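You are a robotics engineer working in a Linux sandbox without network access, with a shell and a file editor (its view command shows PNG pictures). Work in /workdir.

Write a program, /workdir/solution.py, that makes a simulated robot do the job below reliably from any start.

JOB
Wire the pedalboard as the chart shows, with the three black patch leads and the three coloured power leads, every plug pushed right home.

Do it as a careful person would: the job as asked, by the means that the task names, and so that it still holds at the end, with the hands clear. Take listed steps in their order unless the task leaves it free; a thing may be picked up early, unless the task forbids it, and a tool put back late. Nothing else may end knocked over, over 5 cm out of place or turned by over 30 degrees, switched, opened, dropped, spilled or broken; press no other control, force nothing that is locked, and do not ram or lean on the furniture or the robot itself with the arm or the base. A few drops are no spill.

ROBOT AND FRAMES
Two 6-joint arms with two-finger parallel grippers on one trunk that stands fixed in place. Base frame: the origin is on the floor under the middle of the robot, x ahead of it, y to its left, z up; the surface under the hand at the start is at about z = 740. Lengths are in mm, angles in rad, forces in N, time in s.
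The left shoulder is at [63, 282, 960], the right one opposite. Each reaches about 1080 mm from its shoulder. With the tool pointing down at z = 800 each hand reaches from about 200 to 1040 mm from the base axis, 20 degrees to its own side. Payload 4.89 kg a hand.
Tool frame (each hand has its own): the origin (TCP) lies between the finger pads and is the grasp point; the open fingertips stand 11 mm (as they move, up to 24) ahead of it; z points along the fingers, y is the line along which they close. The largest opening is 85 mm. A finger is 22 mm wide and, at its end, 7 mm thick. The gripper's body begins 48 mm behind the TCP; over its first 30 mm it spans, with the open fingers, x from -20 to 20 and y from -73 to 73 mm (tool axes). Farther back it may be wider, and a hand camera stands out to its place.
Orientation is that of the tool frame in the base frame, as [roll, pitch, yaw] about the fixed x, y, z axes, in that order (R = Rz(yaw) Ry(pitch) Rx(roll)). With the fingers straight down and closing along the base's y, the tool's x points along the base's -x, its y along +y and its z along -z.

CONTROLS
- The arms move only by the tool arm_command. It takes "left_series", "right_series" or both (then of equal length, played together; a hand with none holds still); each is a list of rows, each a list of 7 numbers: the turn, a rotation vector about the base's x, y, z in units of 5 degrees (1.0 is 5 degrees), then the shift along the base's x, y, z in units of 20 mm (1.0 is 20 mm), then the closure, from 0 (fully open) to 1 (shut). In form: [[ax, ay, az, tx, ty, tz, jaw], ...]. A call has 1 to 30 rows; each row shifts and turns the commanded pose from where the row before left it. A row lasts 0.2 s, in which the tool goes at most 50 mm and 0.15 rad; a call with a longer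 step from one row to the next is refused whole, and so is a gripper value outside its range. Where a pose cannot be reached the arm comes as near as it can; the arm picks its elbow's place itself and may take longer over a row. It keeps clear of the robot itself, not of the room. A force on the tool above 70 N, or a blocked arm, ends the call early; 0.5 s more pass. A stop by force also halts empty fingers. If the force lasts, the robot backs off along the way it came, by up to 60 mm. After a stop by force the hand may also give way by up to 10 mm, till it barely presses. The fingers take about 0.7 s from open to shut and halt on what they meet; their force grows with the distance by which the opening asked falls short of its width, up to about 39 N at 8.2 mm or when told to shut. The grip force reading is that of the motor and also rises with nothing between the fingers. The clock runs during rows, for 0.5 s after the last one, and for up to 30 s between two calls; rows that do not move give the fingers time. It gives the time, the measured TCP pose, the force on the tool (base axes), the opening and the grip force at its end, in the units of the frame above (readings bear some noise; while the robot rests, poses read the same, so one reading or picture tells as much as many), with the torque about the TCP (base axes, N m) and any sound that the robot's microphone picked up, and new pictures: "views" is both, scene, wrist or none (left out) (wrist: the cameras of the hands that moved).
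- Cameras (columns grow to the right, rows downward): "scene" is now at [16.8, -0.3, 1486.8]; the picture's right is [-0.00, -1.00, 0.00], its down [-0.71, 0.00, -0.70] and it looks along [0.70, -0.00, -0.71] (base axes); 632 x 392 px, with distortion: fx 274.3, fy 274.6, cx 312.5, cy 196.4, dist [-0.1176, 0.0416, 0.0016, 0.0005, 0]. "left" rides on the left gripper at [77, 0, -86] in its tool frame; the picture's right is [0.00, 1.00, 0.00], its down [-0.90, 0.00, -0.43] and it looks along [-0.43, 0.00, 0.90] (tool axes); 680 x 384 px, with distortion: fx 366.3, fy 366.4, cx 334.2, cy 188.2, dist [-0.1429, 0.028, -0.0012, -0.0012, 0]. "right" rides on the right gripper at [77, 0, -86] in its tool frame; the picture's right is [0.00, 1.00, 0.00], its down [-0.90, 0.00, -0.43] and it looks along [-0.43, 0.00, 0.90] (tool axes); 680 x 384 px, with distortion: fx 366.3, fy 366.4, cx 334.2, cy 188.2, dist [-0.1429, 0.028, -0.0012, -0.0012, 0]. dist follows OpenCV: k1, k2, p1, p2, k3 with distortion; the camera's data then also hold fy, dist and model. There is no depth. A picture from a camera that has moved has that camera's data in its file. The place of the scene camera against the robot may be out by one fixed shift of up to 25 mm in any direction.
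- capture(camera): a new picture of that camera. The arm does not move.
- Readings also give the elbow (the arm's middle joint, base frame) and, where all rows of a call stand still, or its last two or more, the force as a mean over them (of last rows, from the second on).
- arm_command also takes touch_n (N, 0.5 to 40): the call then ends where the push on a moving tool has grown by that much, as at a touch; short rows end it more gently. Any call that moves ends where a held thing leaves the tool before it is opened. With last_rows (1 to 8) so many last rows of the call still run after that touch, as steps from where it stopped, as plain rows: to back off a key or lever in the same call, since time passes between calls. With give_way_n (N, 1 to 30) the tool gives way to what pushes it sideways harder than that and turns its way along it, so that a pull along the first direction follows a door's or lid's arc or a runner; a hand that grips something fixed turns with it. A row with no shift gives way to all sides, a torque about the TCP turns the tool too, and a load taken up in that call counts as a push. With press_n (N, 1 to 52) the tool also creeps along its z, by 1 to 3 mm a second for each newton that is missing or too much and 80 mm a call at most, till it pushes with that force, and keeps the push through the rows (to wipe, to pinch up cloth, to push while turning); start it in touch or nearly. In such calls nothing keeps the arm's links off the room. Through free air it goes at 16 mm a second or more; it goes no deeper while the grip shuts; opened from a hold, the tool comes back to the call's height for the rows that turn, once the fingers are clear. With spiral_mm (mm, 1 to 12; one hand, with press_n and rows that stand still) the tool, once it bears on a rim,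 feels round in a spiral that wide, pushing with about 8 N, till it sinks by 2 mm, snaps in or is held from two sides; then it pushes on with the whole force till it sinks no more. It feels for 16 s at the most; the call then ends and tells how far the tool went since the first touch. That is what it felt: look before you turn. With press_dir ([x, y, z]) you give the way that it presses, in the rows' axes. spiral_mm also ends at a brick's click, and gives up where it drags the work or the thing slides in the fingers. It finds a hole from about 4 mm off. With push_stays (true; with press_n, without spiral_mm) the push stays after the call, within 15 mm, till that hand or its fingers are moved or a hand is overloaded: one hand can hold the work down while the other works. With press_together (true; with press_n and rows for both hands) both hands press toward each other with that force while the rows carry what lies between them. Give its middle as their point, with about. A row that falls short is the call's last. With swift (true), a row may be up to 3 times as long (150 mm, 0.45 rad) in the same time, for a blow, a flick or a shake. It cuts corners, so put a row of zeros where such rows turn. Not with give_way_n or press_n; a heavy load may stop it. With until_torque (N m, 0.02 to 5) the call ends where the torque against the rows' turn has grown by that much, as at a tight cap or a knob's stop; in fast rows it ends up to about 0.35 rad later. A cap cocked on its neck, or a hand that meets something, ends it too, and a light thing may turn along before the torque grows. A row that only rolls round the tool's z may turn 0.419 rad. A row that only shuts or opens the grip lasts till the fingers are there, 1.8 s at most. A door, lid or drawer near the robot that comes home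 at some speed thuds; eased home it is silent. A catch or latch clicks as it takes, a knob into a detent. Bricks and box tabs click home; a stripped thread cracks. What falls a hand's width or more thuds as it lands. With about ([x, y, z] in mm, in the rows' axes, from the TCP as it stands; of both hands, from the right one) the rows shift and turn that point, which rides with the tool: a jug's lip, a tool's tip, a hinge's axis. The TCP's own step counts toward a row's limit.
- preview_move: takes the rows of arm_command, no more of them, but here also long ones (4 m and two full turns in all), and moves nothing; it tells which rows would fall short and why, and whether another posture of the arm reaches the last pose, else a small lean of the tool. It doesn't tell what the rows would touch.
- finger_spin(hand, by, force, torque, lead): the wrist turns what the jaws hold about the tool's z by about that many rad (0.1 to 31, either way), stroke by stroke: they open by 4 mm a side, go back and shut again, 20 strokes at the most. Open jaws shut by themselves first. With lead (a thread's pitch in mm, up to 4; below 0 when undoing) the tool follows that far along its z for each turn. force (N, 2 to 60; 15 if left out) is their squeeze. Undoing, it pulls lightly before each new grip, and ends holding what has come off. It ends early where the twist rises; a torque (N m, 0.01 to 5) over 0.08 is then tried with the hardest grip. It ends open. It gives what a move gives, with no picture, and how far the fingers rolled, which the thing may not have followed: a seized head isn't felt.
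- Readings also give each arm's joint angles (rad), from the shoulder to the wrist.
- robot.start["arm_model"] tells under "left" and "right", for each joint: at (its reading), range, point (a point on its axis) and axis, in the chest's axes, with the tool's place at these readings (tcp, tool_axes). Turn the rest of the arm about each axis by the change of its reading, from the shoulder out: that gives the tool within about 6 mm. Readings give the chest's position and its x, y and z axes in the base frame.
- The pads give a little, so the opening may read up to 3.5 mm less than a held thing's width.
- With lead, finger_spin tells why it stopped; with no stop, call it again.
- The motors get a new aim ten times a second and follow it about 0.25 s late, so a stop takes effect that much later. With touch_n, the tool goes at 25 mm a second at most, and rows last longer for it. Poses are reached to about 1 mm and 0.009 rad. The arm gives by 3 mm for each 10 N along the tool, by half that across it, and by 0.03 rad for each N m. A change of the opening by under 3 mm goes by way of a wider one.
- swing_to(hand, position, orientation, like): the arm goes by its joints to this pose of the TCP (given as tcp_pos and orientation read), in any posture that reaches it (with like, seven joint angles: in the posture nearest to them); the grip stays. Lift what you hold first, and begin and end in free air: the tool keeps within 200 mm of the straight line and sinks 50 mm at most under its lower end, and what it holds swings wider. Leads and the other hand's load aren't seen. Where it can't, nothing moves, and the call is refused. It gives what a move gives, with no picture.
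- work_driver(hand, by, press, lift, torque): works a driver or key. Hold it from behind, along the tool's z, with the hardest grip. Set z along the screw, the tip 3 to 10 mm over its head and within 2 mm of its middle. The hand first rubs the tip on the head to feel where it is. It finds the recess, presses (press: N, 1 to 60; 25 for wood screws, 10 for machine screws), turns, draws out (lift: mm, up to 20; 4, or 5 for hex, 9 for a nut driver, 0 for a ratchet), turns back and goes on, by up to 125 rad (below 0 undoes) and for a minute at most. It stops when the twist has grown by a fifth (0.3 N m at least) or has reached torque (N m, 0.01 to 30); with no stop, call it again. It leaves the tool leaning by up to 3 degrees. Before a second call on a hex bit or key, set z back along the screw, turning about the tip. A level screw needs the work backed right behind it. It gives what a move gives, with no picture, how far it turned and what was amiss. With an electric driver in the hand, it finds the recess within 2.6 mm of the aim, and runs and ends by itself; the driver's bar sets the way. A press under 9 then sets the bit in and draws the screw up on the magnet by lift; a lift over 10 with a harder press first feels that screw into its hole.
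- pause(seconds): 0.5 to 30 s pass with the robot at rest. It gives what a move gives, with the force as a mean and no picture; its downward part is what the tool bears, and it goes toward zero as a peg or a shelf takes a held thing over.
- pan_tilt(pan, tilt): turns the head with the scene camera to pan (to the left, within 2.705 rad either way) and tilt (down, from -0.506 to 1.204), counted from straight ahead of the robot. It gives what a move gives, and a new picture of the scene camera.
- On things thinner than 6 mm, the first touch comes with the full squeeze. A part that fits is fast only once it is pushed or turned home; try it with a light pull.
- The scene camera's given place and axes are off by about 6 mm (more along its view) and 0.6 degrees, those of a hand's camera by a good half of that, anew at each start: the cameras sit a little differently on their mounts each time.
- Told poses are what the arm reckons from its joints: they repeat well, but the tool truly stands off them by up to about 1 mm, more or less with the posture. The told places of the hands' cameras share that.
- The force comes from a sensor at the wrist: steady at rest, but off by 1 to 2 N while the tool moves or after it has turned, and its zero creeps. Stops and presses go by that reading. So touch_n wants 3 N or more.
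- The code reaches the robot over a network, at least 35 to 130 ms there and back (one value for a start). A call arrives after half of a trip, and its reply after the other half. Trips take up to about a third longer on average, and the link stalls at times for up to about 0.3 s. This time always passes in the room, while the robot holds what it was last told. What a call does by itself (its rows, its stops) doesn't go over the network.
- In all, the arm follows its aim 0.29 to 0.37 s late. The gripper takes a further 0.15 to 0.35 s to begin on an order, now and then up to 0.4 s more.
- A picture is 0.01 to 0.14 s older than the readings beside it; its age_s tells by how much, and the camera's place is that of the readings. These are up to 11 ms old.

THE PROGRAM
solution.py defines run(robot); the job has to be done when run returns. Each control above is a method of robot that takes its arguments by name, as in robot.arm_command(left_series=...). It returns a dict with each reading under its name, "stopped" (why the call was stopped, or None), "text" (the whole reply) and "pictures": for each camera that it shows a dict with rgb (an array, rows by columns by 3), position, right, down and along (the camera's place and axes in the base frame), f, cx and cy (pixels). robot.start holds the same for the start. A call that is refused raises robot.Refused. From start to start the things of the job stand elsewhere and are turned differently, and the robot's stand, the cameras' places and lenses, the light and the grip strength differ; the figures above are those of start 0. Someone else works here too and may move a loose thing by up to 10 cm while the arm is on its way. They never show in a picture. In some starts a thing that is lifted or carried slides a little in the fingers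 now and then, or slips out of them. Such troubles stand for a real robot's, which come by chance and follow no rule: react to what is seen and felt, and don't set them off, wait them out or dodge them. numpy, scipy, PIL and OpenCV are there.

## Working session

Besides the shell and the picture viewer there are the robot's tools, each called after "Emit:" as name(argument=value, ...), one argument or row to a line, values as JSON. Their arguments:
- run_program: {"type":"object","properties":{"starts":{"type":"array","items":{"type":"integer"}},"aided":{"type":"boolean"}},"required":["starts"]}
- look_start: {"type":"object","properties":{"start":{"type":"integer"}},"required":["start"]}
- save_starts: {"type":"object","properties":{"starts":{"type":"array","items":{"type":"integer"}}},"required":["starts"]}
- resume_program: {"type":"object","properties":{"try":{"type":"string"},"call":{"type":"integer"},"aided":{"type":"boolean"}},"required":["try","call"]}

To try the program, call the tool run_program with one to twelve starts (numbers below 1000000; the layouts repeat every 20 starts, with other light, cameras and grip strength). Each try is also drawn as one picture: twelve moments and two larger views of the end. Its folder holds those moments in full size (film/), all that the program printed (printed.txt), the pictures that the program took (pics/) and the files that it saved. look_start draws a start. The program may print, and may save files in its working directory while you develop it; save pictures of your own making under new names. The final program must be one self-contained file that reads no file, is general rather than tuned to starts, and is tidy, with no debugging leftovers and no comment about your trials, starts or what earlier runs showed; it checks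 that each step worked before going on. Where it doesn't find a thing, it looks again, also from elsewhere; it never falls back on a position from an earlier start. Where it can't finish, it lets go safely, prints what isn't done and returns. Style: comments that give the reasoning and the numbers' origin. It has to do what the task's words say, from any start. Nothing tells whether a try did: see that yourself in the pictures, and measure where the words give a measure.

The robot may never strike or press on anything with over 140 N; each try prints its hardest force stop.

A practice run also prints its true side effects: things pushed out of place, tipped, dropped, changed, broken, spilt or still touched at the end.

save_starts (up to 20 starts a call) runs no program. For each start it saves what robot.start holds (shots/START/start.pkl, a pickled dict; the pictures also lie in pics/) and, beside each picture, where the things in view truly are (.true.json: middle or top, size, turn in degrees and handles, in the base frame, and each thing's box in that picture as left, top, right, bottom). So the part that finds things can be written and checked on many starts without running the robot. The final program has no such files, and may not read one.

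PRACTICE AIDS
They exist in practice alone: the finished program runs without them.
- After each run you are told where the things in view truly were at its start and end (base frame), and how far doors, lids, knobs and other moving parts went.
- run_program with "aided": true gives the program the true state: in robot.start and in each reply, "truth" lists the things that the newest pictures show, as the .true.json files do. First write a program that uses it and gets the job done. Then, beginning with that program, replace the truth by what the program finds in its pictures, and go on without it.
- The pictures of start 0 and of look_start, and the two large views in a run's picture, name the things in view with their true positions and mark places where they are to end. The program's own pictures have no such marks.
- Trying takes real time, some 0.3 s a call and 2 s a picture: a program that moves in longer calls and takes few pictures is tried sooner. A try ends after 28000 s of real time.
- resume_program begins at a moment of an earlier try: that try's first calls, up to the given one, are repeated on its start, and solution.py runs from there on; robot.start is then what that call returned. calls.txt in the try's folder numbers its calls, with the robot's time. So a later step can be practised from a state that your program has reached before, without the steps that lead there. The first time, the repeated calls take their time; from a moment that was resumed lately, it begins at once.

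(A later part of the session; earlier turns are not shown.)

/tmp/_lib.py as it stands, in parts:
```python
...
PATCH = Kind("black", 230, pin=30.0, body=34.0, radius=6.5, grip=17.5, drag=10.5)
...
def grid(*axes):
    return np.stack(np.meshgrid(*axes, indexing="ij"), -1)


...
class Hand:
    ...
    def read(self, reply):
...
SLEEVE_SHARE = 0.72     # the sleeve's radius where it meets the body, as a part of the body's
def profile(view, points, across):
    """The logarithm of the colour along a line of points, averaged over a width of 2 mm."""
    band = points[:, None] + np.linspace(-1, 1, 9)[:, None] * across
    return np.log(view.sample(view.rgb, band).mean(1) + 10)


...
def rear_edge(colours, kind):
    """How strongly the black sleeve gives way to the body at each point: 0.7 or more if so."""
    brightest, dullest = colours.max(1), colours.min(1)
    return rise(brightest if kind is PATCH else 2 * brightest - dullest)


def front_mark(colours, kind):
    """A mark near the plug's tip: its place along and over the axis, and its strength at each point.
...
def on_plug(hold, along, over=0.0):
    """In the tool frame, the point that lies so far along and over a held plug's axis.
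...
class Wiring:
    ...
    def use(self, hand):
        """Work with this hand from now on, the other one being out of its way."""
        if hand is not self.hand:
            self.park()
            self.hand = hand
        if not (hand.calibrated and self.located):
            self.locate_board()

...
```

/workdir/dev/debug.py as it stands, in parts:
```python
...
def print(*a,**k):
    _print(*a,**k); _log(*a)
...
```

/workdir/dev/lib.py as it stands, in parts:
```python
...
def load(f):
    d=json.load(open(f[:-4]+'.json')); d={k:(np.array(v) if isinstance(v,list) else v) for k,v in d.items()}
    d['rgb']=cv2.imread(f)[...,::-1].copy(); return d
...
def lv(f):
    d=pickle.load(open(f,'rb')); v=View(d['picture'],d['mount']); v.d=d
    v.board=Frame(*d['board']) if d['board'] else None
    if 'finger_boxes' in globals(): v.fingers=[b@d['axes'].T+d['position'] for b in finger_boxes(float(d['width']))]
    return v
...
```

```bash
cd /workdir && sed -n 1,420p src/g_job.py
```

```text
# ---------------------------------------------------------------- the job

CARRY = 60.0            # fingertips over the table: clears the plugs that are in, which reach 50
CLEAR = KNOB_TOP + 7.0
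LANE = -190.0           # leads are led along this x, outside the patch loops, which reach -160
STANDOFF = 7.0          # from pin to socket: the hole then shows just beyond the pin's tip
ATTEMPTS = 12           # at one socket, the fetching and freeing of its lead included
# A parked hand is above the other arm's wrist, and no nearer to the room than it starts.
PARKED = {"left": pose_of([450, 330, 1200], 0.0), "right": pose_of([450, -400, 1200], 0.0)}
HIGH_Y = {"left": (-200, 320), "right": (-400, 130)}    # a raised hand keeps off the parked one


class Wiring:
    def __init__(self, robot):
        self.robot = robot
        self.left, self.right = Hand(robot, "left"), Hand(robot, "right")
        self.hand = self.right
        self.board, self.located = None, False
        self.table_z = TABLE_Z
        self.table = None                                       # the latest TableMap
        self.plugged = {}                                       # socket: kind of its lead
        self.tall = {side: np.zeros((0, 3)) for side in PARKED}     # points under tall things

    def above(self, x, y, height=CARRY, yaw=None):
        """The upright pose with the fingertips at this place in the board's frame."""
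        return pose_of(self.board.world([x, y, height + FINGERTIP]),
                       self.board.yaw if yaw is None else yaw)

    def raised(self, height=CARRY):
        """The present pose, with the fingertips at least that high."""
        pose = self.hand.aim.copy()
        pose[2] = max(pose[2], self.table_z + height + FINGERTIP)
        return pose

    def park(self):
        self.hand.move(self.raised(CLEAR), PARKED[self.hand.side])

    def use(self, hand):
        """Work with this hand from now on, the other one being out of its way."""
        if hand is not self.hand:
            self.park()
            self.hand = hand
        if not (hand.calibrated and self.located):
            self.locate_board()

    # ------------------------------------------------------------ getting to know the place

    def glimpse_board(self):
        """The board's rough place from the head camera, which looks round if need be."""
        pan, tilt = self.robot.start["head pan, tilt"]
        for aside, lower in ((0, 0), (0.3, 0.1), (-0.3, 0.1), (0, -0.2)):
            reply = self.robot.pan_tilt(pan=pan + aside, tilt=tilt + lower)
            board = find_board(View(reply["pictures"]["scene"]))
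            if board:
                return board
        raise Setback("the pedalboard isn't in sight")

    def locate_board(self):
        """Find the board's exact place; a hand's first call also calibrates its camera."""
        hand = self.hand
        self.located = False
        self.park()
        rough = self.glimpse_board()
        hand.opening = 20.0
        board = find_board(hand.look(viewing_pose(rough.world([110, 70, 60]), 400, rough.yaw,
                                                  20 * DEG)))
        if board is None:
            raise Setback("the hand camera doesn't find the pedalboard")
        self.board = board
        free = [name for name in SOCKET_Y if name not in self.plugged]
        if hand.calibrated:
            views = [(0.7 * SOCKET_Y[name], 0, 40) for name in (free[0], free[-1])]
        else:
            # Turns about two axes tell a shift of the camera from a shift of the board.
            views = [(100, 0, 45), (40, 45, 35), (0, 0, 8), (-20, -45, 35), (-100, 0, 45)]
            self.feel_table()
        board.origin[2] = self.table_z
        pictures, mount = [], hand.mount
        for y, yaw, lean in views:
            pose = viewing_pose(board.world([0, y, SOCKET_HEIGHT + 15]), 190,
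                                board.yaw + yaw * DEG, lean * DEG)
            pictures.append(hand.look(pose).picture)
            fitted = fit_sockets(pictures, free, board, mount, not hand.calibrated)
            if fitted is None:
                raise Setback("the views of the sockets don't agree")
            board, mount = fitted
        self.board, self.located, hand.mount, hand.calibrated = board, True, mount, True

    def feel_table(self):
        hand = self.hand
        self.survey([(LANE, 0)])
        spot = self.clear_spot(None)
        hand.opening = 20.0
        hand.move(self.above(*spot, CLEAR), self.above(*spot, 25))
        if not hand.move(self.above(*spot, -20), speed=8, touch=4):
            raise Setback("the fingers don't meet the table")
        self.table_z = hand.position[2] - FINGERTIP
        hand.move(self.raised(130))

    def overlook(self, target, distance):
        """A view down on target, with the camera as nearly over it as the arm's reach allows."""
        hand = self.hand
        for lean in np.arange(-12, 30, 4) * DEG:
            pose = viewing_pose(target, distance, 0.0, lean)
            pose[1] = np.clip(pose[1], *HIGH_Y[hand.side])
            if hand.reaches(pose):
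                break
        if hand.aim[2] < self.raised(CLEAR)[2] - 5:
            hand.move(self.raised(CLEAR))
        hand.opening = FULL_OPENING
        return hand.look(pose)

    def survey(self, spots):
        """Map the table round these spots (x, y in the board's frame), at 1 mm a pixel."""
        targets = self.board.world([[x, y, 0] for x, y in spots])
        # The fingers hide the picture's far third, so the camera is aimed beyond each spot.
        views = [self.overlook(target + [70, 0, 0], 370) for target in targets]
        hiding = [box([BOARD_FRONT, BOARD_BACK], [-BOARD_HALF_WIDTH, BOARD_HALF_WIDTH],
                      [0, PEDAL_FOOT]),
                  box([0, PEDAL_DEPTH + 4], [-224, 224], [PEDAL_FOOT, PEDAL_TOP + 2])]
        hiding += [box([-kind.body - 4, 0], [-8, 8], [-8, 8]) + [0, SOCKET_Y[name], SOCKET_HEIGHT]
                   for name, kind in self.plugged.items()]
        corners = np.vstack([targets - [220, 400, 0], targets + [220, 400, 0]])
        self.table = TableMap(views, corners, self.table_z, list(map(self.board.world, hiding)))

    def survey_at(self, y, attempt):
        """Map the table before the board or, far enough out, beside it. Each attempt differs a bit."""
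        ahead, aside = 35 * (attempt % 3), 50 * (attempt % 2)
        if abs(y) < 250:
            self.use(self.hand)
            self.survey([(x - ahead, y - np.sign(y) * aside) for x in (-230, -60)])
            return
        self.use(self.left if y > 0 else self.right)
        self.survey([(x + ahead, 330 - aside if y > 0 else aside - 380) for x in (-190, 10, 210)])
        # A chart leans back over its foot, which is 190 mm deep and may be hidden.
        tall = [self.table.cards() + back * heading(self.board.yaw) for back in (0, 60, 120, 180)]
        if y > 0:
            tall.append(self.table.wall(self.board))
        tall = np.vstack(tall)
        x, y, _ = self.board.local(tall).T
        self.tall[self.hand.side] = tall[(x > BOARD_BACK) | (abs(y) > 450)]

    def line_of(self, plug):
        """The cable of a plug on the table, from the plug on."""
        return self.table.trace(plug.tail(), plug.frame.yaw + np.pi, plug.kind.colour,
                                plug.kind.cable)

    def outlet(self, anchor):
        """Where the map shows the cable leaving the plug that is in this socket."""
        sleeve = self.plugged[anchor].body + SLEEVE
        return self.table.shown(self.board.world([-sleeve, SOCKET_Y[anchor], SOCKET_HEIGHT]))

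    def seek(self, kind, anchor, y, attempt):
        """The plugs that would do, looked for round y first: the anchored lead's, else any."""
        for place in (y, SOCKET_Y[anchor]) if anchor else (y, 0, *np.sign(y) * np.array([330, -330])):
            self.survey_at(place, attempt)
            plugs = self.table.plugs(kind)
            if anchor and kind is PATCH:    # the black leads look alike: follow each plug's cable
                ends = [np.linalg.norm(self.line_of(plug)[-8:] - self.outlet(anchor), axis=1).min()
                        for plug in plugs]
                DBG('ends', np.array(ends))
                loose = 6 - list(self.plugged.values()).count(PATCH)
                plugs = [plug for plug, end in zip(plugs, ends)
                         if end == min(ends) and (end < 30 or loose == 1)]
            if plugs:
                return plugs
        return []

    # ------------------------------------------------------------ picking up

    def has_room(self, hand, pose):
        """Whether the arm reaches this pose and keeps off the board, the charts and the wall."""
        axes = axes_of(pose)
        if not (hand.reaches(pose) and hand.reaches(shifted(pose, CLEAR * UP))
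                and hand.outward * pose[1] > -250):
            return False
        # The nearly shut gripper's outline: height over the fingertips, half length, half width.
        outline = [box([-x, 0, x], np.linspace(-y, y, 9), [FINGERTIP - height]) for height, x, y in (
            (0, 11, 17), (5, 11, 24), (28, 14, 30), (36, 14, 44), (55, 20, 58), (72, 20, 66))]
        outline.append(box([-25, 25], [-25, 25], [25]) + CAMERA_AT)
        x, y, z = self.board.local(np.vstack(outline) @ axes.T + pose[:3]).T
        hits = ((x > BOARD_FRONT - 4) & (x < BOARD_BACK + 4) & (z < KNOB_TOP + 4)
                & (abs(y) < np.where(z < PEDAL_FOOT + 4, BOARD_HALF_WIDTH + 4, 228)))
        for name, kind in self.plugged.items():
            hits |= ((abs(x) < kind.body + SLEEVE + 6) & (abs(y - SOCKET_Y[name]) < 12)
                     & (z < SOCKET_HEIGHT + 13))
        # The gripper's body, the camera and the forearm's end, each with its radius and 10 mm more.
        parts = [(pose[:3] - 60 * axes[:, 2], 78), (pose[:3] + axes @ CAMERA_AT, 50),
                 (hand.wrist(pose)[0], 72)]
        tall = np.vstack(list(self.tall.values()))[:, :2]
        return not hits.any() and all((np.linalg.norm(tall - middle[:2], axis=1) > radius).all()
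                                      for middle, radius in parts)

    def grip_pose(self, hand, point, yaws, tilts):
        """The least tilted pose that has room, with the fingertips round point, or None."""
        for tilt in tilts:
            for yaw in yaws:
                for toward in (yaw + np.pi / 2, yaw - np.pi / 2):
                    pose = pose_of(point, yaw, tilt * DEG, toward)
                    pose = shifted(pose, -(FINGERTIP - MAP_HEIGHT) * axes_of(pose)[:, 2])
                    if self.has_room(hand, pose):
                        return pose
        return None

    def plug_pose(self, hand, plug):
        frame = plug.frame.moved(-plug.kind.grip, 0)
        yaw = wrapped(frame.yaw)
        # The wrist lacks 20 degrees of a full turn; shutting fingers turn a plug that little.
        yaws = [yaw + whole + slack * DEG for slack in (0, -6, 6, -11, 11)
                for whole in (0, -2 * np.pi * np.sign(yaw)) if not slack or abs(yaw) > 2]
        return self.grip_pose(hand, frame.origin, yaws, (0, 3, 6, 10, 15, 20))

    def choose(self, hand, plugs):
        """Of these plugs the one that is best to grip, or None if the hand has room at none."""
        options = []
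        for plug in plugs:
            pose = self.plug_pose(hand, plug)
            crowding = self.table.crowding(plug.frame.moved(-plug.kind.grip, 0), plug.kind.radius)
            DBG('option', self.board.local(plug.frame.origin)[:2], round(wrapped(plug.frame.yaw - self.board.yaw) / DEG), round(plug.score, 2), round(crowding), None if pose is None else round(np.linalg.norm(pose[4:]) / DEG))
            if pose is not None:
                way = np.linalg.norm(self.board.local(plug.frame.origin) - [LANE, 0, 0])
                options.append((way + 6 * crowding + 15 * np.linalg.norm(pose[4:]) / DEG, plug))
        return min(options, key=lambda option: option[0])[1] if options else None

    def close_look(self, pose):
        """A map of what lies under pose, from where the fingertips just don't hide it."""
        hand = self.hand
        hover = shifted(pose, axes_of(pose) @ [-12, 0, -CLEAR])
        over = shifted(hover, np.clip(hand.aim[2] - hover[2], 0, 40) * UP)
        view = hand.look(over if hand.reaches(over) else hover, hover)
        return TableMap([view], pose[:3] + box([-90, 90], [-90, 90], [0]), self.table_z, [])

    def pinch(self, pose, **options):
        """Feel down to the table at pose and shut the fingers."""
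        hand, down = self.hand, axes_of(pose)[:, 2]
        hand.move(shifted(pose, -CARRY * down), shifted(pose, -22 * down), speed=100)
        # A stop takes 0.3 s, so the last stretch is slow.
        hand.move(shifted(pose, -14 * down), shifted(pose, 3 * down), speed=[20, 7], touch=4)
        hand.grip(0.0, **options)
        DBG('pinch', hand.position[2] - pose[2], hand.width, hand.position - pose[:3])
        if hand.width < 1.5:
            raise Setback("the fingers shut on nothing")

    def pick(self, plug):
        """Grip the plug's body. Gives its hold, or None if that is too slight to push it in."""
        hand, kind = self.hand, plug.kind
        hand.opening = 2 * kind.radius + 6.5
        same = [seen for seen in self.close_look(self.plug_pose(hand, plug)).plugs(kind)
                if np.linalg.norm(seen.frame.origin - plug.frame.origin) < 12
                and abs(wrapped(seen.frame.yaw - plug.frame.yaw)) < 20 * DEG]
        pose = self.plug_pose(hand, same[0]) if same else None
        if pose is None:
            raise Setback("the plug isn't where it was seen")
        DBG('pick', same[0].frame.origin, same[0].frame.origin - plug.frame.origin, round(same[0].frame.yaw / DEG), round(same[0].score, 2))
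        TRUE('plug', pose[:3])
        self.pinch(pose, views="wrist")
        below = (hand.position[2] - self.table_z - kind.radius) / -hand.axes[2, 2]
        # A plug whose axis is less than 3 mm up the pads springs out of them under load.
        if below > FINGERTIP - 3.2 or abs(hand.width - 2 * kind.radius) > 1.5:
            return None
        hold = measure_hold(hand, hand.view(), kind, np.array([kind.grip, below, 0.0]), True)
        return hold if self.fit_to_push(kind, hold) else None

    @staticmethod
    def fit_to_push(kind, hold):
        """Whether the fingers, which reach 11 mm ahead, stay off the pedal with the plug home."""
        return (hold is not None and abs(hold[2]) < 14 * DEG and hold[0] < kind.body + 2
                and hold[0] > 12 + (PEDAL_TOP - SOCKET_HEIGHT) * max(0, hold[2]))

    def clear_spot(self, anchor, y=None):
        """A bare place before the board, near the hand or y, within an anchored lead's reach."""
        board, table = self.board, self.table
        spots = box(np.arange(-240, -130, 10), np.arange(-360, 341, 10), [0])
        free = cv2.distanceTransform((table.seen & (table.taken < 0.5)).astype(np.uint8),
                                     cv2.DIST_L2, 3)
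        near = board.local(self.hand.position) if y is None else [LANE, y, 0]
        cost = (np.linalg.norm((spots - near)[:, :2], axis=1)
                + 4 * np.maximum(0, 55 - table.at(free, board.world(spots))))
        if anchor:
            kind = self.plugged[anchor]
            span = np.linalg.norm(spots - [-kind.body - SLEEVE, SOCKET_Y[anchor], 0], axis=1)
            cost += 100 * np.maximum(0, span - 0.8 * kind.cable)
        return spots[cost.argmin(), :2]

    def set_down(self, x, y, yaw=None):
        """Carry what is held to this place, lower it onto the table and let go."""
        self.hand.move(self.raised(), self.above(x, y, yaw=yaw), self.above(x, y, 15, yaw), speed=100)
        self.hand.move(self.above(x, y, 1.5, yaw), speed=10, touch=4)
        self.let_go()

    def let_go(self):
        if self.hand.opening == 0:
            self.hand.grip(self.hand.width + 5)
        self.hand.move(self.raised(CLEAR), speed=100)

    def grip_cable(self, line, colour, best):
        """Grip a cable at the free place nearest to index best of its line. Gives that index."""
        hand = self.hand

        def pose_at(frame):
            yaw = wrapped(2 * frame.yaw) / 2
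            return self.grip_pose(hand, frame.origin, (yaw, yaw - np.pi * np.sign(yaw)), (0, 4, 8))

        stretch = box(np.arange(-10, 10.1), [0], [0])
        for index in sorted(range(3, len(line) - 3), key=lambda index: abs(index - best)):
            frame = Frame(line[index], np.arctan2(*(line[index + 2] - line[index - 2])[1::-1]))
            if (self.table.at(self.table.cables[colour], frame.world(stretch)).mean() > 0.6
                    and self.table.crowding(frame, 4) < 8 and pose_at(frame) is not None):
                break
        else:
            raise Setback(f"no free stretch of the {colour} cable is within reach")
        hand.opening = 14.0
        near = self.close_look(pose_at(frame))
        layer = blurred(near.cables[colour], 2)
        change, score = climb(lambda x: near.at(layer, frame.moved(0, *x).world(stretch)).mean(),
                              [2, 8 * DEG])
        pose = pose_at(frame.moved(0, *change))
        DBG('cable', index, best, frame.origin, change, score)
        if score < 0.35 or abs(change[0]) > 10 or pose is None:
            raise Setback("the cable isn't where it was seen")
        self.pinch(pose)
        return index

    def draw_forward(self, plug, distance):
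        """Draw a loose lead toward the robot by the middle of its cable, past the board's end."""
        line = self.line_of(plug)
        self.grip_cable(line, plug.kind.colour, len(line) // 2)
        x, y, _ = self.board.local(self.hand.position)
        self.set_down(np.clip(x - distance, -260, -130), np.clip(y, -350, 330), self.hand.aim[3])

    def draw_out(self, line, kind, anchor):
        """Draw a plug that can't be gripped onto bare table, by its cable's line."""
        self.grip_cable(line, kind.colour, 0)
        self.set_down(*self.clear_spot(anchor), self.hand.aim[3])

    # ------------------------------------------------------------ plugging in

    def facing(self, socket, hold, gap):
        """The pose that has the held plug on the socket's axis, its body that far off the face."""
        pose = pose_of(self.board.world([-gap, SOCKET_Y[socket], SOCKET_HEIGHT]), self.board.yaw,
                       -hold[2])
        return shifted(pose, -axes_of(pose) @ on_plug(hold, 0.0))

    def sight_socket(self, view, socket):
        """Make up for a small shift of the board, from the hole as it shows between the fingers."""
        pixel = find_socket(view, self.board, socket, 7, size=5.0, least=0.7)
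        if pixel is not None:
            expected = socket_at(self.board, socket)
            shift = view.cast([pixel], expected, UP)[0] - expected
            self.board = Frame(self.board.origin + shift, self.board.yaw)
        DBG('hole', None if pixel is None else shift[:2])
        return pixel is not None

    def push(self, kind, home):
        """Push the held plug in, toward the pose home. Tells whether it went right in.

        A plug snaps some 1.7 mm short of its stop, and the board slides from about 20 N on; the
        arm gives by 1 mm for each 2.7 N, so steps of 1.6 mm reach the one and spare the other.
        """
        hand, inward = self.hand, heading(self.board.yaw)

        def lacking():
            return (home[:3] - hand.position) @ inward

        depth = -lacking()
        hand.move(shifted(home, depth * inward), speed=40)
        rest, force, since_snap = hand.force, 0.0, 0
        for stop in [5 - kind.pin, *np.arange(1.0, 16, 1.6)]:
            if stop < depth:
                continue
            before = lacking()
            most = 8 if stop < -15 else 2 * kind.drag + 3       # a long pin starts in freely
            blocked = hand.move(shifted(home, stop * inward), speed=12,
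                                touch=max(4, most - force) if stop - depth > 2 else None)
            force, depth = (rest - hand.force) @ inward, stop
            since_snap += since_snap > 0 or "snap" in hand.heard
            stands = before - lacking() < 0.5
            DBG('push', round(stop, 1), round(lacking(), 1), round(force, 1), blocked, hand.heard)
            if since_snap and not blocked and (stands or since_snap > 3):
                return True
            if blocked or force > most:
                return since_snap > 0 or lacking() < 2
        return since_snap > 0

    def release(self, kind, socket):
        """Let go of a plug that is in, and look whether it stays."""
        hand = self.hand
        hand.move(hand.measured_pose(hand.aim[3]), speed=40)    # else the bent arm springs forward
        hand.grip(2 * kind.radius + 5)                          # any wider meets the next plugs
        gap = measure_gap(hand.look(self.raised(CLEAR), speed=100), self.board, socket, kind)
        DBG('gap', gap)
        TRUE('plug', socket_at(self.board, socket), 22)
        if gap is None:
            self.plugged.pop(socket, None)
            raise Setback("the plug didn't stay in its socket")
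        self.plugged[socket] = kind

    def plug_in(self, kind, socket, anchor, hold):
        hand, off = self.hand, kind.pin + STANDOFF
        x, y, _ = self.board.local(hand.position)
        way = [self.raised()]
        if anchor is None:      # round the board's corner and the loops, with the rest trailing
            if x > LANE + 60 and abs(y) > 200:
                way.append(self.above(LANE, np.sign(y) * 330, yaw=hand.aim[3]))
            way.append(self.above(LANE, SOCKET_Y[socket]))
        way += [shifted(self.facing(socket, hold, off + back), (CARRY - SOCKET_HEIGHT + 6) * UP)
                for back in (30, 5)]
        view = hand.look(*way, self.facing(socket, hold, off), speed=120)
        # The pads fix the plug sideways; its height is what a slide in them leaves in doubt.
        for higher in (0, 2, -2, 4):
            TRUE('plug', hand.position, 28)
            hold = measure_hold(hand, view, kind, hold, False)
            if hand.width < kind.radius or not self.fit_to_push(kind, hold):
                hand.move(shifted(hand.aim, -25 * heading(self.board.yaw)), speed=60)
                raise Setback("the plug has slipped in the fingers")
            sighted = self.sight_socket(view, socket)
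            if self.push(kind, shifted(self.facing(socket, hold, 0), higher * UP)):
                self.release(kind, socket)
```

```bash
cd /workdir && sed -n 420,900p src/g_job.py
```

```text
                self.release(kind, socket)
                return
            view = hand.look(shifted(self.facing(socket, hold, off), higher * UP), speed=30)
            if not sighted:
                break
        self.located = False
        raise Setback("the plug doesn't go in")

    def attempt(self, kind, socket, anchor, plugs, by_cable):
        """One step toward a filled socket: plug one of plugs in, or else bring it to hand."""
        if not plugs and not anchor:
            raise Setback(f"no loose {kind.colour} plug is in sight")
        if not plugs:           # it is hidden, but its cable leads to it
            line = self.table.trace(self.outlet(anchor), self.board.yaw + np.pi, kind.colour,
                                    kind.cable)
            self.draw_out(line[:len(line) // 2:-1], kind, anchor)
            return
        farthest = max(self.board.local(plug.frame.origin)[0] for plug in plugs)
        if not anchor and kind is not PATCH and farthest > 70:
            self.draw_forward(plugs[0], farthest + 40)      # else its tail would catch on the board
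            return
        over_socket = self.above(-kind.grip, SOCKET_Y[socket], CLEAR)
        hands = [self.hand, self.left if self.hand is self.right else self.right]
        for hand in [] if by_cable else sorted(hands, key=lambda hand: not hand.reaches(over_socket)):
            plug = self.choose(hand, plugs)
            if plug is not None:
                self.use(hand)
                hold = self.pick(plug)
                if not hand.reaches(over_socket):
                    self.set_down(*self.clear_spot(anchor, 0.0))    # for the other hand
                elif hold is None:
                    self.set_down(*self.clear_spot(anchor))
                else:
                    self.plug_in(kind, socket, anchor, hold)
                return
        self.draw_out(self.line_of(plugs[0]), kind, anchor)

    def connect(self, kind, socket, anchor):
        """Fill a socket, with the lead that is in socket anchor or with a loose one."""
        side = 1 if kind is PATCH else -1       # where such leads are looked for first
        y = np.clip(SOCKET_Y[anchor] + side * 0.5 * kind.cable, -200, 200) if anchor else side * 330
        setbacks = 0
        for attempt in range(ATTEMPTS):
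            try:
                plugs = self.seek(kind, anchor, y, attempt)
                self.attempt(kind, socket, anchor, plugs, by_cable=setbacks % 3 == 2)
                setbacks = 0
            except (Setback, self.robot.Refused) as setback:
                print(f"{socket}: {setback}")
                setbacks += 1
                self.recover(anchor)
            if socket in self.plugged:
                return True
            if self.located:
                y = self.board.local(self.hand.position)[1]     # the lead is where it was left
        return False

    def recover(self, anchor):
        """Lay down whatever the hand holds and lift it clear."""
        try:
            if self.hand.opening == 0 and self.hand.width > 1.5:
                self.set_down(*self.clear_spot(anchor))
            self.let_go()
        except (Setback, self.robot.Refused):
            self.let_go()

    # ------------------------------------------------------------ checking

    def inspect(self):
        """Look along the row of plugs. Gives those that stand out, and forgets those that are gone."""
        self.use(self.hand)
        gaps = {}
        for middle in (80, -120):
            view = self.overlook(self.board.world([0, middle, SOCKET_HEIGHT]), 260)
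            gaps.update({name: measure_gap(view, self.board, name, kind)
                         for name, kind in self.plugged.items() if abs(SOCKET_Y[name] - middle) < 100})
        DBG('gaps', {n: g and round(g, 1) for n, g in gaps.items()})
        gaps = {name: gap for name, gap in gaps.items() if gap is not None}
        self.plugged = {name: self.plugged[name] for name in gaps}
        if len(gaps) > 4:       # a board that has slid a little shifts them all along one line
            ys, values = np.array([[SOCKET_Y[name], gap] for name, gap in gaps.items()]).T
            line = least_squares(lambda x: values - x[0] - x[1] * ys / 200, [0, 0], loss="soft_l1",
                                 f_scale=0.2)
            gaps = dict(zip(gaps, line.fun))
        return {name: gap for name, gap in gaps.items() if gap > 1.0}

    def push_again(self, socket, gap):
        kind = self.plugged[socket]
        hold = np.array([kind.grip, FINGERTIP - kind.radius, 0.0])
        over = self.above(-gap - kind.grip, SOCKET_Y[socket], CLEAR)
        if not self.hand.reaches(over):
            self.use(self.left if self.hand is self.right else self.right)
        hand = self.hand
        hand.opening = 2 * kind.radius + 5
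        hand.move(shifted(over, 30 * UP))
        hand.look(shifted(over, (CARRY - CLEAR) * UP))
        if hand.move(self.facing(socket, hold, gap), speed=10, touch=4):
            raise Setback("the fingers don't get round the plug")
        hand.grip(0.0)
        self.push(kind, self.facing(socket, hold, 0))
        self.release(kind, socket)

    def wire(self):
        """Do the job, check it and mend what the check shows. Gives the sockets that aren't done."""
        for _ in range(3):
            stuck = None
            for kind, *pair in WIRING:
                for socket, other in (pair, pair[::-1]):
                    # A half-plugged lead's loose plug must not pass for another lead's.
                    if socket not in self.plugged and kind is not stuck:
                        DBG('=====', socket)
                        if not self.connect(kind, socket, other if other in self.plugged else None):
                            stuck = kind
            DBG('=====', 'inspect')
            proud = self.inspect()
            undone = [name for _, *pair in WIRING for name in pair
                      if name in proud or name not in self.plugged]
            if not undone:
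                break
            for socket, gap in proud.items():
                try:
                    self.push_again(socket, gap)
                except Setback as setback:
                    print(f"{socket}: {setback}")
                    self.let_go()
        return undone
```

```bash
cd /workdir && cat dev/lib.py dev/det.py dev/sub.py dev/brief.py dev/vs.py; ls runs shots; nproc
```

```text
import glob,json,pickle,os,sys
_s=''.join(open(f).read() for f in sorted(glob.glob('/workdir/src/[a-y]_*.py')))
def DBG(*a): print(*a)
def SAVE(*a): pass
JOB=TRUE=SAVE
def DBG2(*a): pass
open('/tmp/_lib.py','w').write(_s)
exec(compile(_s,'/tmp/_lib.py','exec'))
np.set_printoptions(precision=2,suppress=True,linewidth=160)
def load(f):
    d=json.load(open(f[:-4]+'.json')); d={k:(np.array(v) if isinstance(v,list) else v) for k,v in d.items()}
    d['rgb']=cv2.imread(f)[...,::-1].copy(); return d
def tile(ims,cols,out):
    H=max(i.shape[0] for i in ims);W=max(i.shape[1] for i in ims)
    ims=[cv2.copyMakeBorder(np.clip(i,0,255).astype(np.uint8),0,H-i.shape[0]+2,0,W-i.shape[1]+2,0) for i in ims]
    while len(ims)%cols: ims.append(np.zeros_like(ims[0]))
    cv2.imwrite(out,np.vstack([np.hstack(ims[i:i+cols]) for i in range(0,len(ims),cols)])[...,::-1])
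def lv(f):
    d=pickle.load(open(f,'rb')); v=View(d['picture'],d['mount']); v.d=d
    v.board=Frame(*d['board']) if d['board'] else None
    if 'finger_boxes' in globals(): v.fingers=[b@d['axes'].T+d['position'] for b in finger_boxes(float(d['width']))]
    return v
def show(m,plugs=(),lines=(),sc=1.):
    im=(m.ratio*110*(.5+.5*m.seen[...,None])).clip(0,255).astype(np.uint8)
    im=cv2.resize(im,None,fx=sc,fy=sc,interpolation=cv2.INTER_AREA if sc<1 else cv2.INTER_CUBIC)
    px=lambda P:((((P-m.origin)[...,1::-1]+.5)*sc-.5)*16).round().astype(np.int32)
    for p in plugs:
        k=p.kind; r=k.radius+1
        cv2.polylines(im,[px(p.frame.world([[k.pin,0,0],[0,r,0],[-k.body,r,0],[-k.body,-r,0],[0,-r,0]]))],True,(255,0,255),1,cv2.LINE_AA,4)
    for l in lines: cv2.polylines(im,[px(l)],False,(255,255,0),1,cv2.LINE_AA,4)
    return im[::-1,::-1].copy()
import re
def held_views(run):
    """(socket, kind, [view numbers: lift, standoff, pressed, released], [truth lines])"""
    L=open(f'/workdir/runs/{run}/log.txt').read().split('=====')[1:]
    for part in L:
        name=part.split('\n')[0].strip()
        if '# hole' not in part: continue
        kind=[k for k,a,b in WIRING if name in (a,b)][0]
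        v=int(re.findall(r'# view (\d+)',part.split('# hole')[0])[-1])
        yield name,kind,v
def truth_in_hand(v,kind):
    d=v.d; T=[t for t in d['truth'] or [] if 'plug' in t['name'] and ('patch' if kind is PATCH else kind.colour) in t['name']]
    T=[t for t in T if np.linalg.norm(np.array(t['centre'])-d['position'])<30]
    if not T: return None
    t=T[0]; return (np.array(t['centre'])-d['position'])@d['axes']*[-1,1,-1], t.get('tilt',90)-90
from lib import *
import lib
# per-view detector test against the truth: det.py run-glob [step]
from multiprocessing import Pool
KINDS={'patch':PATCH,'green':GREEN,'blue':BLUE,'orange':ORANGE}
def one(f):
    v=lv(f); d=v.d
    if v.board is None or not d['truth'] or d['axes'][2,2]>-.85 or 0<d['width']<13.5: return []
    if d['width']<50 and abs(v.board.local(d['position'])[0]+18)<10: return []
    B=v.board; c=v.cast([[340,150]],745*UP,UP)[0]; far=d['width']>50
    hid=[box([BOARD_FRONT, BOARD_BACK], [-BOARD_HALF_WIDTH, BOARD_HALF_WIDTH],[0, PEDAL_FOOT]),box([0, PEDAL_DEPTH + 4], [-224, 224], [PEDAL_FOOT, PEDAL_TOP + 2]),box([-40,0],[-215,215],[35,51])]
    m=TableMap([v],(c+box([-220,220],[-380,380],[0])) if far else d['position']+box([-90,90],[-90,90],[0]),B.origin[2],[B.world(h) for h in hid])
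    res=[]
    for key,k in KINDS.items():
        T=[np.array(t['centre']) for t in d['truth'] if key in t['name'] and 'plug' in t['name']]
        sg=[]; lib.DBG2=lambda *a:sg.append(a)
        P=m.plugs(k); C=[p.frame.world([(k.pin-k.body-10)/2,0,0]) for p in P]
        def crop(c):
            pts=c+grid(np.arange(40,-40,-.6),np.arange(40,-40,-.6),[0])[:,:,0]; pts[...,2]=745
            return 255*(v.sample(v.rgb,pts)/255)**.75
        def sign(o): return min(sg,key=lambda a:np.linalg.norm(a[1]-o))[3] if sg else None
        for t in T:
            if t[2]>760 or m.at(m.seen.astype(float),t+box([-1,0,1],[-1,0,1],[0])*(k.body+4)).min()<1: continue
            hit=[p for p,c in zip(P,C) if np.linalg.norm((c-t)[:2])<7]
            if hit: res.append(('ok',key,f,hit[0].score,sign(hit[0].frame.origin),None))
            else: res.append(('miss',key,f,0,[a[3] for a in sg if np.linalg.norm(a[1]-t)<20][:3],crop(t)))
        for p,c in zip(P,C):
            if all(np.linalg.norm((c-t)[:2])>=7 for t in T) and (len(d['truth'])<16 or len(T)==(6 if k is PATCH else 2) or p.score<.85): res.append(('false',key,f,p.score,sign(p.frame.origin),crop(c)))
    return res
fs=sorted(glob.glob(f'/workdir/runs/{sys.argv[1]}/view*.pkl'))
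fs=[f for f in fs if not('013_start8' in f and 125<int(f[-7:-4])<235)][::int(sys.argv[2])]
R=sum(Pool(2).map(one,fs),[])
for key in KINDS:
    ok=[r for r in R if r[:2]==('ok',key)]
    print(key,len(ok),'score',np.percentile([r[3] for r in ok],[0,3,10,50]),'signs',np.percentile([r[4] for r in ok],[0,3,50],axis=0).T.round(2).tolist())
bad=sorted([r for r in R if r[0]!='ok'],key=lambda r:r[:2]); ims=[]
print(len(bad)); pickle.dump(bad,open('/tmp/bad.pkl','wb'))
for i,r in enumerate(bad[::max(1,-(-len(bad)//48))]):
    im=np.ascontiguousarray(r[5].astype(np.uint8)); cv2.putText(im,f"{r[0][0]} {r[1][:3]} {r[2].split('start')[1].replace('/view',':')[:-4]}",(1,10),0,.38,(255,255,0),1)
    s=r[4] if r[0]=='false' else (max(r[4],key=sum) if r[4] else '')
    cv2.putText(im,' '.join(map(str,s)),(1,128),0,.38,(255,255,0),1); ims.append(im)
if ims: tile(ims,12,'/workdir/v/b.png')
def sub(p,*pairs):
    p='/workdir/'+p; s=open(p).read()
    for a,b in pairs:
        assert s.count(a)==1,(p,a,s.count(a))
        s=s.replace(a,b)
    open(p,'w').write(s)
import sys,re,glob
# brief.py [-a] run...   : only the sockets with something odd unless -a
args=sys.argv[1:]; ALL='-a' in args
for f in [g for a in args if a!='-a' for g in sorted(glob.glob(f'/workdir/runs/{a}'))]:
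    print('##',f.split('/')[-1]); out=''; odd=False; pushes=[]; stats=[]
    def flush():
        global pushes,out,odd
        if pushes:
            sn=any('snap' in p for p in pushes); e=pushes[-1].split()
            out+=f"push({len(pushes)} lack {e[3]} F{e[4]}{' BLOCK' if e[5]=='True' else ''}{'' if sn else ' NOSNAP'}) "; odd|=not sn; pushes=[]; stats.append(e[4])
    for l in open(f+'/log.txt'):
        l=l.strip()
        if l.startswith('>'): last=l
        if l.startswith('# push'): pushes.append(l); continue
        if not l.startswith('>'): flush()
        if '=====' in l:
            if odd or ALL or out.count('[pinch')-out.count('CABLE')>1 or out.count('CABLE')>1: print(out)
            out=l[8:]+': '; odd=False
        elif l.startswith('# pinch'): a=l.split(); out+=f'[pinch {float(a[2]):.1f} w{a[3]}] '
        elif l.startswith('# gaps'): out+=' '.join(re.findall(r': (\S+?)[,}]',l))+' '; odd=True
        elif l.startswith('# gap'): out+='gap'+l.split()[2][:4]+' '
        elif l.startswith('# hole'): out+=re.sub(' +',' ',l[2:])+' '; odd|='None' in l
        elif l.startswith('# hold'): out+='h'+re.sub(' +',' ',l[7:]).rsplit(' ',1)[0]+' '
        elif l.startswith('# view'): out=re.sub(r'v\d+ $','',out)+'v'+l.split()[2]+' '
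        elif l.startswith('# cable'): out+='CABLE '
        elif l.startswith('>'):
            m=re.search(r"'heard': '([^']*)",l)
            if m and m.group(1)!='snap': out+='<'+m.group(1)+'> '; odd=True
            if 'out of reach' in l: out+='REACH#'+l.split()[1]+' '; odd=True
            if 'stopped' in l and 'as was asked' not in l: out+='STOP#'+l.split()[1]+' '; odd=True
        elif not l.startswith('#'): out+='{'+l.split(': ',1)[-1][:70]+'} '; odd=True
    print(out); print(last[:28],'F',*stats)
import sys,pickle,cv2,numpy as np
# vs.py cols scale run:view,view ...   (optional crop x0,x1,y0,y1 via env)
import os
cols,sc=int(sys.argv[1]),float(sys.argv[2]); ims=[]
crop=eval(os.environ.get('CROP','0,680,0,384'))
for a in sys.argv[3:]:
    r,vs=a.split(':')
    for v in vs.split(','):
        im=pickle.load(open(f'/workdir/runs/{r}/view{int(v):03d}.pkl','rb'))['picture']['rgb'][::-1,::-1,::-1]
        im=im[crop[2]:crop[3],crop[0]:crop[1]]
        im=(255*(im/255.)**.75).astype(np.uint8)
        im=cv2.resize(im,None,fx=sc,fy=sc,interpolation=cv2.INTER_CUBIC if sc>=1 else cv2.INTER_AREA)
        cv2.putText(im,f'{r.split("start")[1]}:{v}',(3,14),0,.5,(0,255,255),1); ims.append(cv2.copyMakeBorder(im,0,2,0,2,0))
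while len(ims)%cols: ims.append(np.zeros_like(ims[0]))
cv2.imwrite('/workdir/v/a.png',np.vstack([np.hstack(ims[i:i+cols]) for i in range(0,len(ims),cols)]))
runs:
002_start7
003_start1
004_start1
005_start1
006_start13
006_start3
006_start7
007_start12
007_start13
007_start16
007_start3
007_start7
007_start8
008_start12
008_start2
008_start4
008_start7
009_start12
009_start2
009_start4
009_start7
010_start2
011_start2
012_start2
013_start0
013_start13
013_start16
013_start3
013_start7
013_start8

shots:
0
1
10
11
12
13
14
15
16
17
18
19
2
3
4
5
6
7
8
9
2
```

```bash
cd /workdir && python3 dev/brief.py '013_start8' | head -150
```

```text
## 013_start8
ECHO OUT: v19 CABLE [pinch -0.2 w3.7] <thud> v24 CABLE [pinch 0.0 w4.1] v29 [pinch -0.1 w12.9] v30 h[16.4 16.9] -1.7 v31 h[13.9 18.2] 3.8 hole None push(1 lack 34.6 F-0.9 BLOCK NOSNAP) v32 {the plug doesn't go in} v39 {no free stretch of the black cable is within reach} v43 {no free stretch of the black cable is within reach} v47 {no free stretch of the black cable is within reach} v50 [pinch 0.0 w12.9] v51 h[17.4 17.5] 0.0 v52 h[17.3 17.5] 0.1 hole None push(1 lack 29.3 F1.7 BLOCK NOSNAP) v53 {the plug doesn't go in} v59 CABLE [pinch -0.1 w4.4] v62 [pinch 0.1 w12.9] v63 h[18.2 17.6] 0.0 v64 h[17.7 17.9] 1.1 hole None push(1 lack 28.7 F1.1 BLOCK NOSNAP) v65 {the plug doesn't go in} v71 [pinch -0.1 w12.9] v72 h[17.2 17.4] 0.2 v73 h[16.7 17.7] 0.2 hole [-0.6 0.9] push(5 lack -0.9 F14.2) v74 gap-0.7 
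ECHO 9V: v113 CABLE [pinch 1.4 w1.7] v124 {no loose green plug is in sight} v135 {no loose green plug is in sight} v146 {no loose green plug is in sight} v157 {no loose green plug is in sight} v168 {no loose green plug is in sight} v179 {no loose green plug is in sight} v190 {no loose green plug is in sight} v201 {no loose green plug is in sight} v212 {no loose green plug is in sight} v223 {no loose green plug is in sight} v234 {no loose green plug is in sight} 
POWER CHORUS: v248 [pinch 3.5 w9.9] v251 [pinch 0.0 w9.9] v252 h[16.1 18.9] -0.3 v253 h[15.9 18.9] 1.2 hole [0.2 0.3] push(4 lack 0.5 F11.8) v254 gap0.19 
FUZZ 9V: v258 CABLE [pinch -0.2 w2.7] v261 [pinch 9.1 w0.0] {the fingers shut on nothing} v267 [pinch 0.3 w9.9] v268 h[16.5 19.2] 0.6 v269 h[16.3 19.4] 0.9 hole [-0.7 -0.2] push(4 lack -0.3 F11.2) v270 gap0.19 
inspect: v278 0.9 0.8 0.6 0.4 0.8 1.0 1.1 0.3 0.5 0.8 
ECHO 9V: v282 {the plug isn't where it was seen} v286 [pinch 9.7 w0.0] {the fingers shut on nothing} v290 CABLE [pinch -0.2 w2.4] v294 [pinch -0.2 w9.9] v295 h[16.3 18.8] 0.3 v296 h[16.4 18.7] 0.2 hole [-0.1 -0.2] push(4 lack -0.1 F11.6) v297 gap0.09 
inspect: v305 0.3 0.1 -0.1 -0.2 0.2 0.4 0.8 0.1 0.1 0.5 -0.0 -0.1 {All twelve plugs are home.} 
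> 568 t=1394.0 r=2113 arm r  F 14.3 -0.9 1.7 1.1 14.2 15.6 14.8 18.7 17.7 9.9 11.8 11.2 9.8 11.6 12.7
```

```bash
cd /workdir && grep -h "robot's body\|out of reach" runs/01[0-3]*/log.txt | cut -c1-420 | head; grep -h "# sockets" runs/013*/log.txt | awk 'NR%5==0' | cut -c1-150 | head -20; cat dev/t11.py
```

```text
> 180 t=413.1 r=698 arm r n=14  p=[288.9, -319.3, 823.2] F=[0.4, 0.2, -1.2] w=2.8 g=36.9  {'right hand out of reach, approached as far as the arm can': "row 12 (row 12: the arm would meet the robot's body; short by 14.0 mm and 0.0 rad)"}
> 223 t=510.7 r=882 arm r n=19  p=[287.8, -319.3, 823.9] F=[-0.1, 0.3, -0.7] w=2.8 g=36.7  {'right hand out of reach, approached as far as the arm can': "row 17 (row 17: the arm would meet the robot's body; short by 15.0 mm and 0.0 rad)"}
   # sockets [ 9.  8. 11. 10. 10.] 1.0 0.12 [773.7 -19.  740.1] -3.25 [0.2 1.7 1.1] [ 0.5 -0.1  0.2]
   # sockets [4. 3. 6. 5. 5.] 1.0 0.18 [773.3 -18.5 740.1] -3.25 [1.4 2.6 1.3] [-0.2  0.3  0.2]
   # sockets [ 9.  8. 13. 10. 10.] 1.0 0.26 [550.   29.7 740.1] -0.29 [-3.7 -0.5 -0.9] [ 0.3 -0.2 -0.1]
   # sockets [4. 3. 6. 5. 5.] 1.0 0.15 [550.1  29.  740.6] -0.32 [0.2 3.8 1.9] [ 0.3  0.1 -0.2]
   # sockets [ 9.  8. 13. 10. 10.] 1.0 0.21 [655.1 -27.3 740. ] 2.82 [-1.4 -1.  -8.3] [ 0.1 -0.1  0.2]
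   # sockets [4. 3. 6. 5. 5.] 1.0 0.16 [656.4 -29.3 740.3] 2.57 [ 2.9 -1.3 -2.2] [ 0.3  0.  -0. ]
   # sockets [ 9.  8. 11. 10. 10.] 1.0 0.25 [810.2  27.1 740. ] -2.64 [ 4.2 -2.8 -1.8] [-0.3 -0.2 -0.2]
   # sockets [4. 3. 5. 5. 5.] 1.0 0.31 [811.6  25.3 739.7] -2.73 [-3.3  1.1  0.6] [-0.1 -0.1 -0. ]
   # sockets [ 9.  8. 13. 10. 10.] 1.0 0.25 [795.5  30.8 739.2] -6.4 [-2.2  2.1 -1.9] [-0.1 -0.1  0.3]
   # sockets [4. 3. 5. 5. 5.] 1.0 0.23 [795.3  31.  740. ] -6.46 [-2.  -3.6  2.2] [ 0.  -0.2 -0. ]
   # sockets [ 9.  8. 11. 10. 10.] 1.0 0.12 [626.7  21.6 740. ] -8.91 [ 1.4  1.1 -0. ] [-0.2 -0.   0.2]
   # sockets [8.] 1.0 0.21 [606.4  23.2 740. ] -12.63 [ 1.4  1.1 -0. ] [-0.2 -0.   0.2]
   # sockets [4. 2. 4. 5.] 1.0 0.2 [607.5  22.9 740.3] -12.77 [-4.2  2.1  6.9] [ 0.1 -0.5  0.3]
from lib import *
import lib
class H: pass
out=[]
lib.DBG=lambda *a:None
lib.DBG2=lambda *a:out.append(a[2:])
for run in ('009_start4','009_start7','009_start12'):
  for name,kind,n in held_views(run):
    o='';hold=np.array([kind.grip,24.2-kind.radius,0]); out.clear()
    for k in (n-1,n):
        v=lv(f'/workdir/runs/{run}/view{k:03d}.pkl'); H.axes,H.position=v.d['axes'],v.d['position']
        hold=measure_hold(H,v,kind,hold,k<n); t=truth_in_hand(v,kind)
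        c=on_plug(hold,(kind.pin-kind.body-10)/2)
        o+=f' {hold[0]:5.1f} p{hold[2]/DEG:5.1f}'+(f' err {-c[0]-t[0][0]:4.1f} {-c[2]-t[0][2]:4.1f} {hold[2]/DEG-t[1]:4.1f} |' if t else '')
    v.board.origin[2]+=.8
    find_socket(v,v.board,name,7,5.,.7)
    v=lv(f'/workdir/runs/{run}/view{n+2:03d}.pkl');v.board.origin[2]=740.2; measure_gap(v,v.board,name,kind)
    print(run[9:].ljust(2),kind.colour[:3],o,*[f'{a:.2f}' for a in (out[0][0],out[0][1][1],*out[0][2:],*out[1])])
```

```bash
cd /workdir && python3 - <<'E'
import json,glob,numpy as np
for s in range(20):
    T={}
    for f in glob.glob(f'shots/{s}/pics/*.true.json'):
        d=json.load(open(f)); d=d if isinstance(d,list) else d.get('things',d)
        for t in d: T[t['name']+str(t.get('centre'))]=t
    P=np.array([t['centre'] for t in T.values() if 'plug' in t['name']])
    B=[t for t in T.values() if 'board' in t['name'] ][:1]
    print(s,len(P),P.min(0),P.max(0),[(b['name'],b.get('centre'),b.get('yaw')) for b in B])
print({t['name'] for t in T.values()})
E
```

```text
0 10 [ 750. -386.  745.] [970. 383. 746.] []
1 9 [ 649. -305.  745.] [836. 481. 746.] [('pedalboard', [728.0, 16.0, 779.0], -90.0)]
2 10 [ 693. -375.  745.] [838. 430. 746.] []
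3 10 [ 731. -303.  745.] [938. 506. 746.] []
4 10 [ 625. -274.  745.] [862. 546. 746.] []
5 10 [ 599. -385.  745.] [830. 412. 746.] []
6 10 [ 746. -298.  745.] [897. 549. 746.] []
7 10 [ 769. -298.  745.] [960. 510. 747.] []
8 10 [ 601. -359.  745.] [787. 422. 746.] []
9 10 [ 542. -360.  745.] [816. 445. 747.] []
10 10 [ 589. -368.  745.] [776. 437. 746.] []
11 10 [ 609. -333.  745.] [847. 482. 746.] []
12 10 [ 724. -346.  745.] [913. 451. 746.] []
13 10 [ 586. -355.  745.] [762. 509. 746.] []
14 10 [ 791. -399.  745.] [1019.  431.  746.] []
15 10 [ 755. -400.  745.] [903. 369. 746.] []
16 10 [ 613. -365.  745.] [858. 446. 748.] []
17 10 [ 666. -351.  745.] [795. 445. 746.] []
18 10 [ 617. -377.  745.] [814. 425. 746.] []
19 10 [ 605. -350.  745.] [783. 472. 746.] []
{'green power plug', 'green power lead', 'black patch lead', 'orange power lead', 'blue power plug', 'blue power lead', 'patch plug'}
```

```bash
cd /workdir/dev && cat > t12.py <<'E'
from lib import *
import lib, matplotlib; matplotlib.use('Agg'); import matplotlib.pyplot as plt
lib.DBG=lambda *a:None
fig,ax=plt.subplots(2,1,figsize=(12,7)); rows=[[],[]]
for run in sorted(glob.glob('/workdir/runs/013_*')):
    L=open(run+'/log.txt').read().split('===== ECHO 9V')[0].split('\n'); last=None; table=False
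    for l in L:
        if '# pinch' in l: table=True
        if '# view' in l: last=int(l.split()[2])
        if '# edge' in l:
            v=lv(f'{run}/view{last:03d}.pkl'); d=v.d; kind=PATCH
            guess=np.array([17.5,17.5,0]); along=np.arange(-44,60,.1)
            pts=on_plug(guess,along,SLEEVE_SHARE*6.5)@d['axes'].T+d['position']
            c=profile(v,pts,d['axes'][:,1]); e=rear_edge(c,kind)*(along<-24)
            front,s=front_mark(c,kind); exp=along[e.argmax()]+front[0]+34+front[1]-SLEEVE_SHARE*6.5
            ax[1-table].plot(along-exp,s,lw=.5); table=False
for a in ax: a.set_xlim(-30,30); a.grid()
plt.tight_layout(); plt.savefig('/workdir/v/a.png',dpi=80)
E
python3 t12.py
```

```text
Traceback (most recent call last):
  File "/workdir/dev/t12.py", line 2, in <module>
    import lib, matplotlib; matplotlib.use('Agg'); import matplotlib.pyplot as plt
    ^^^^^^^^^^^^^^^^^^^^^^
ModuleNotFoundError: No module named 'matplotlib'
```

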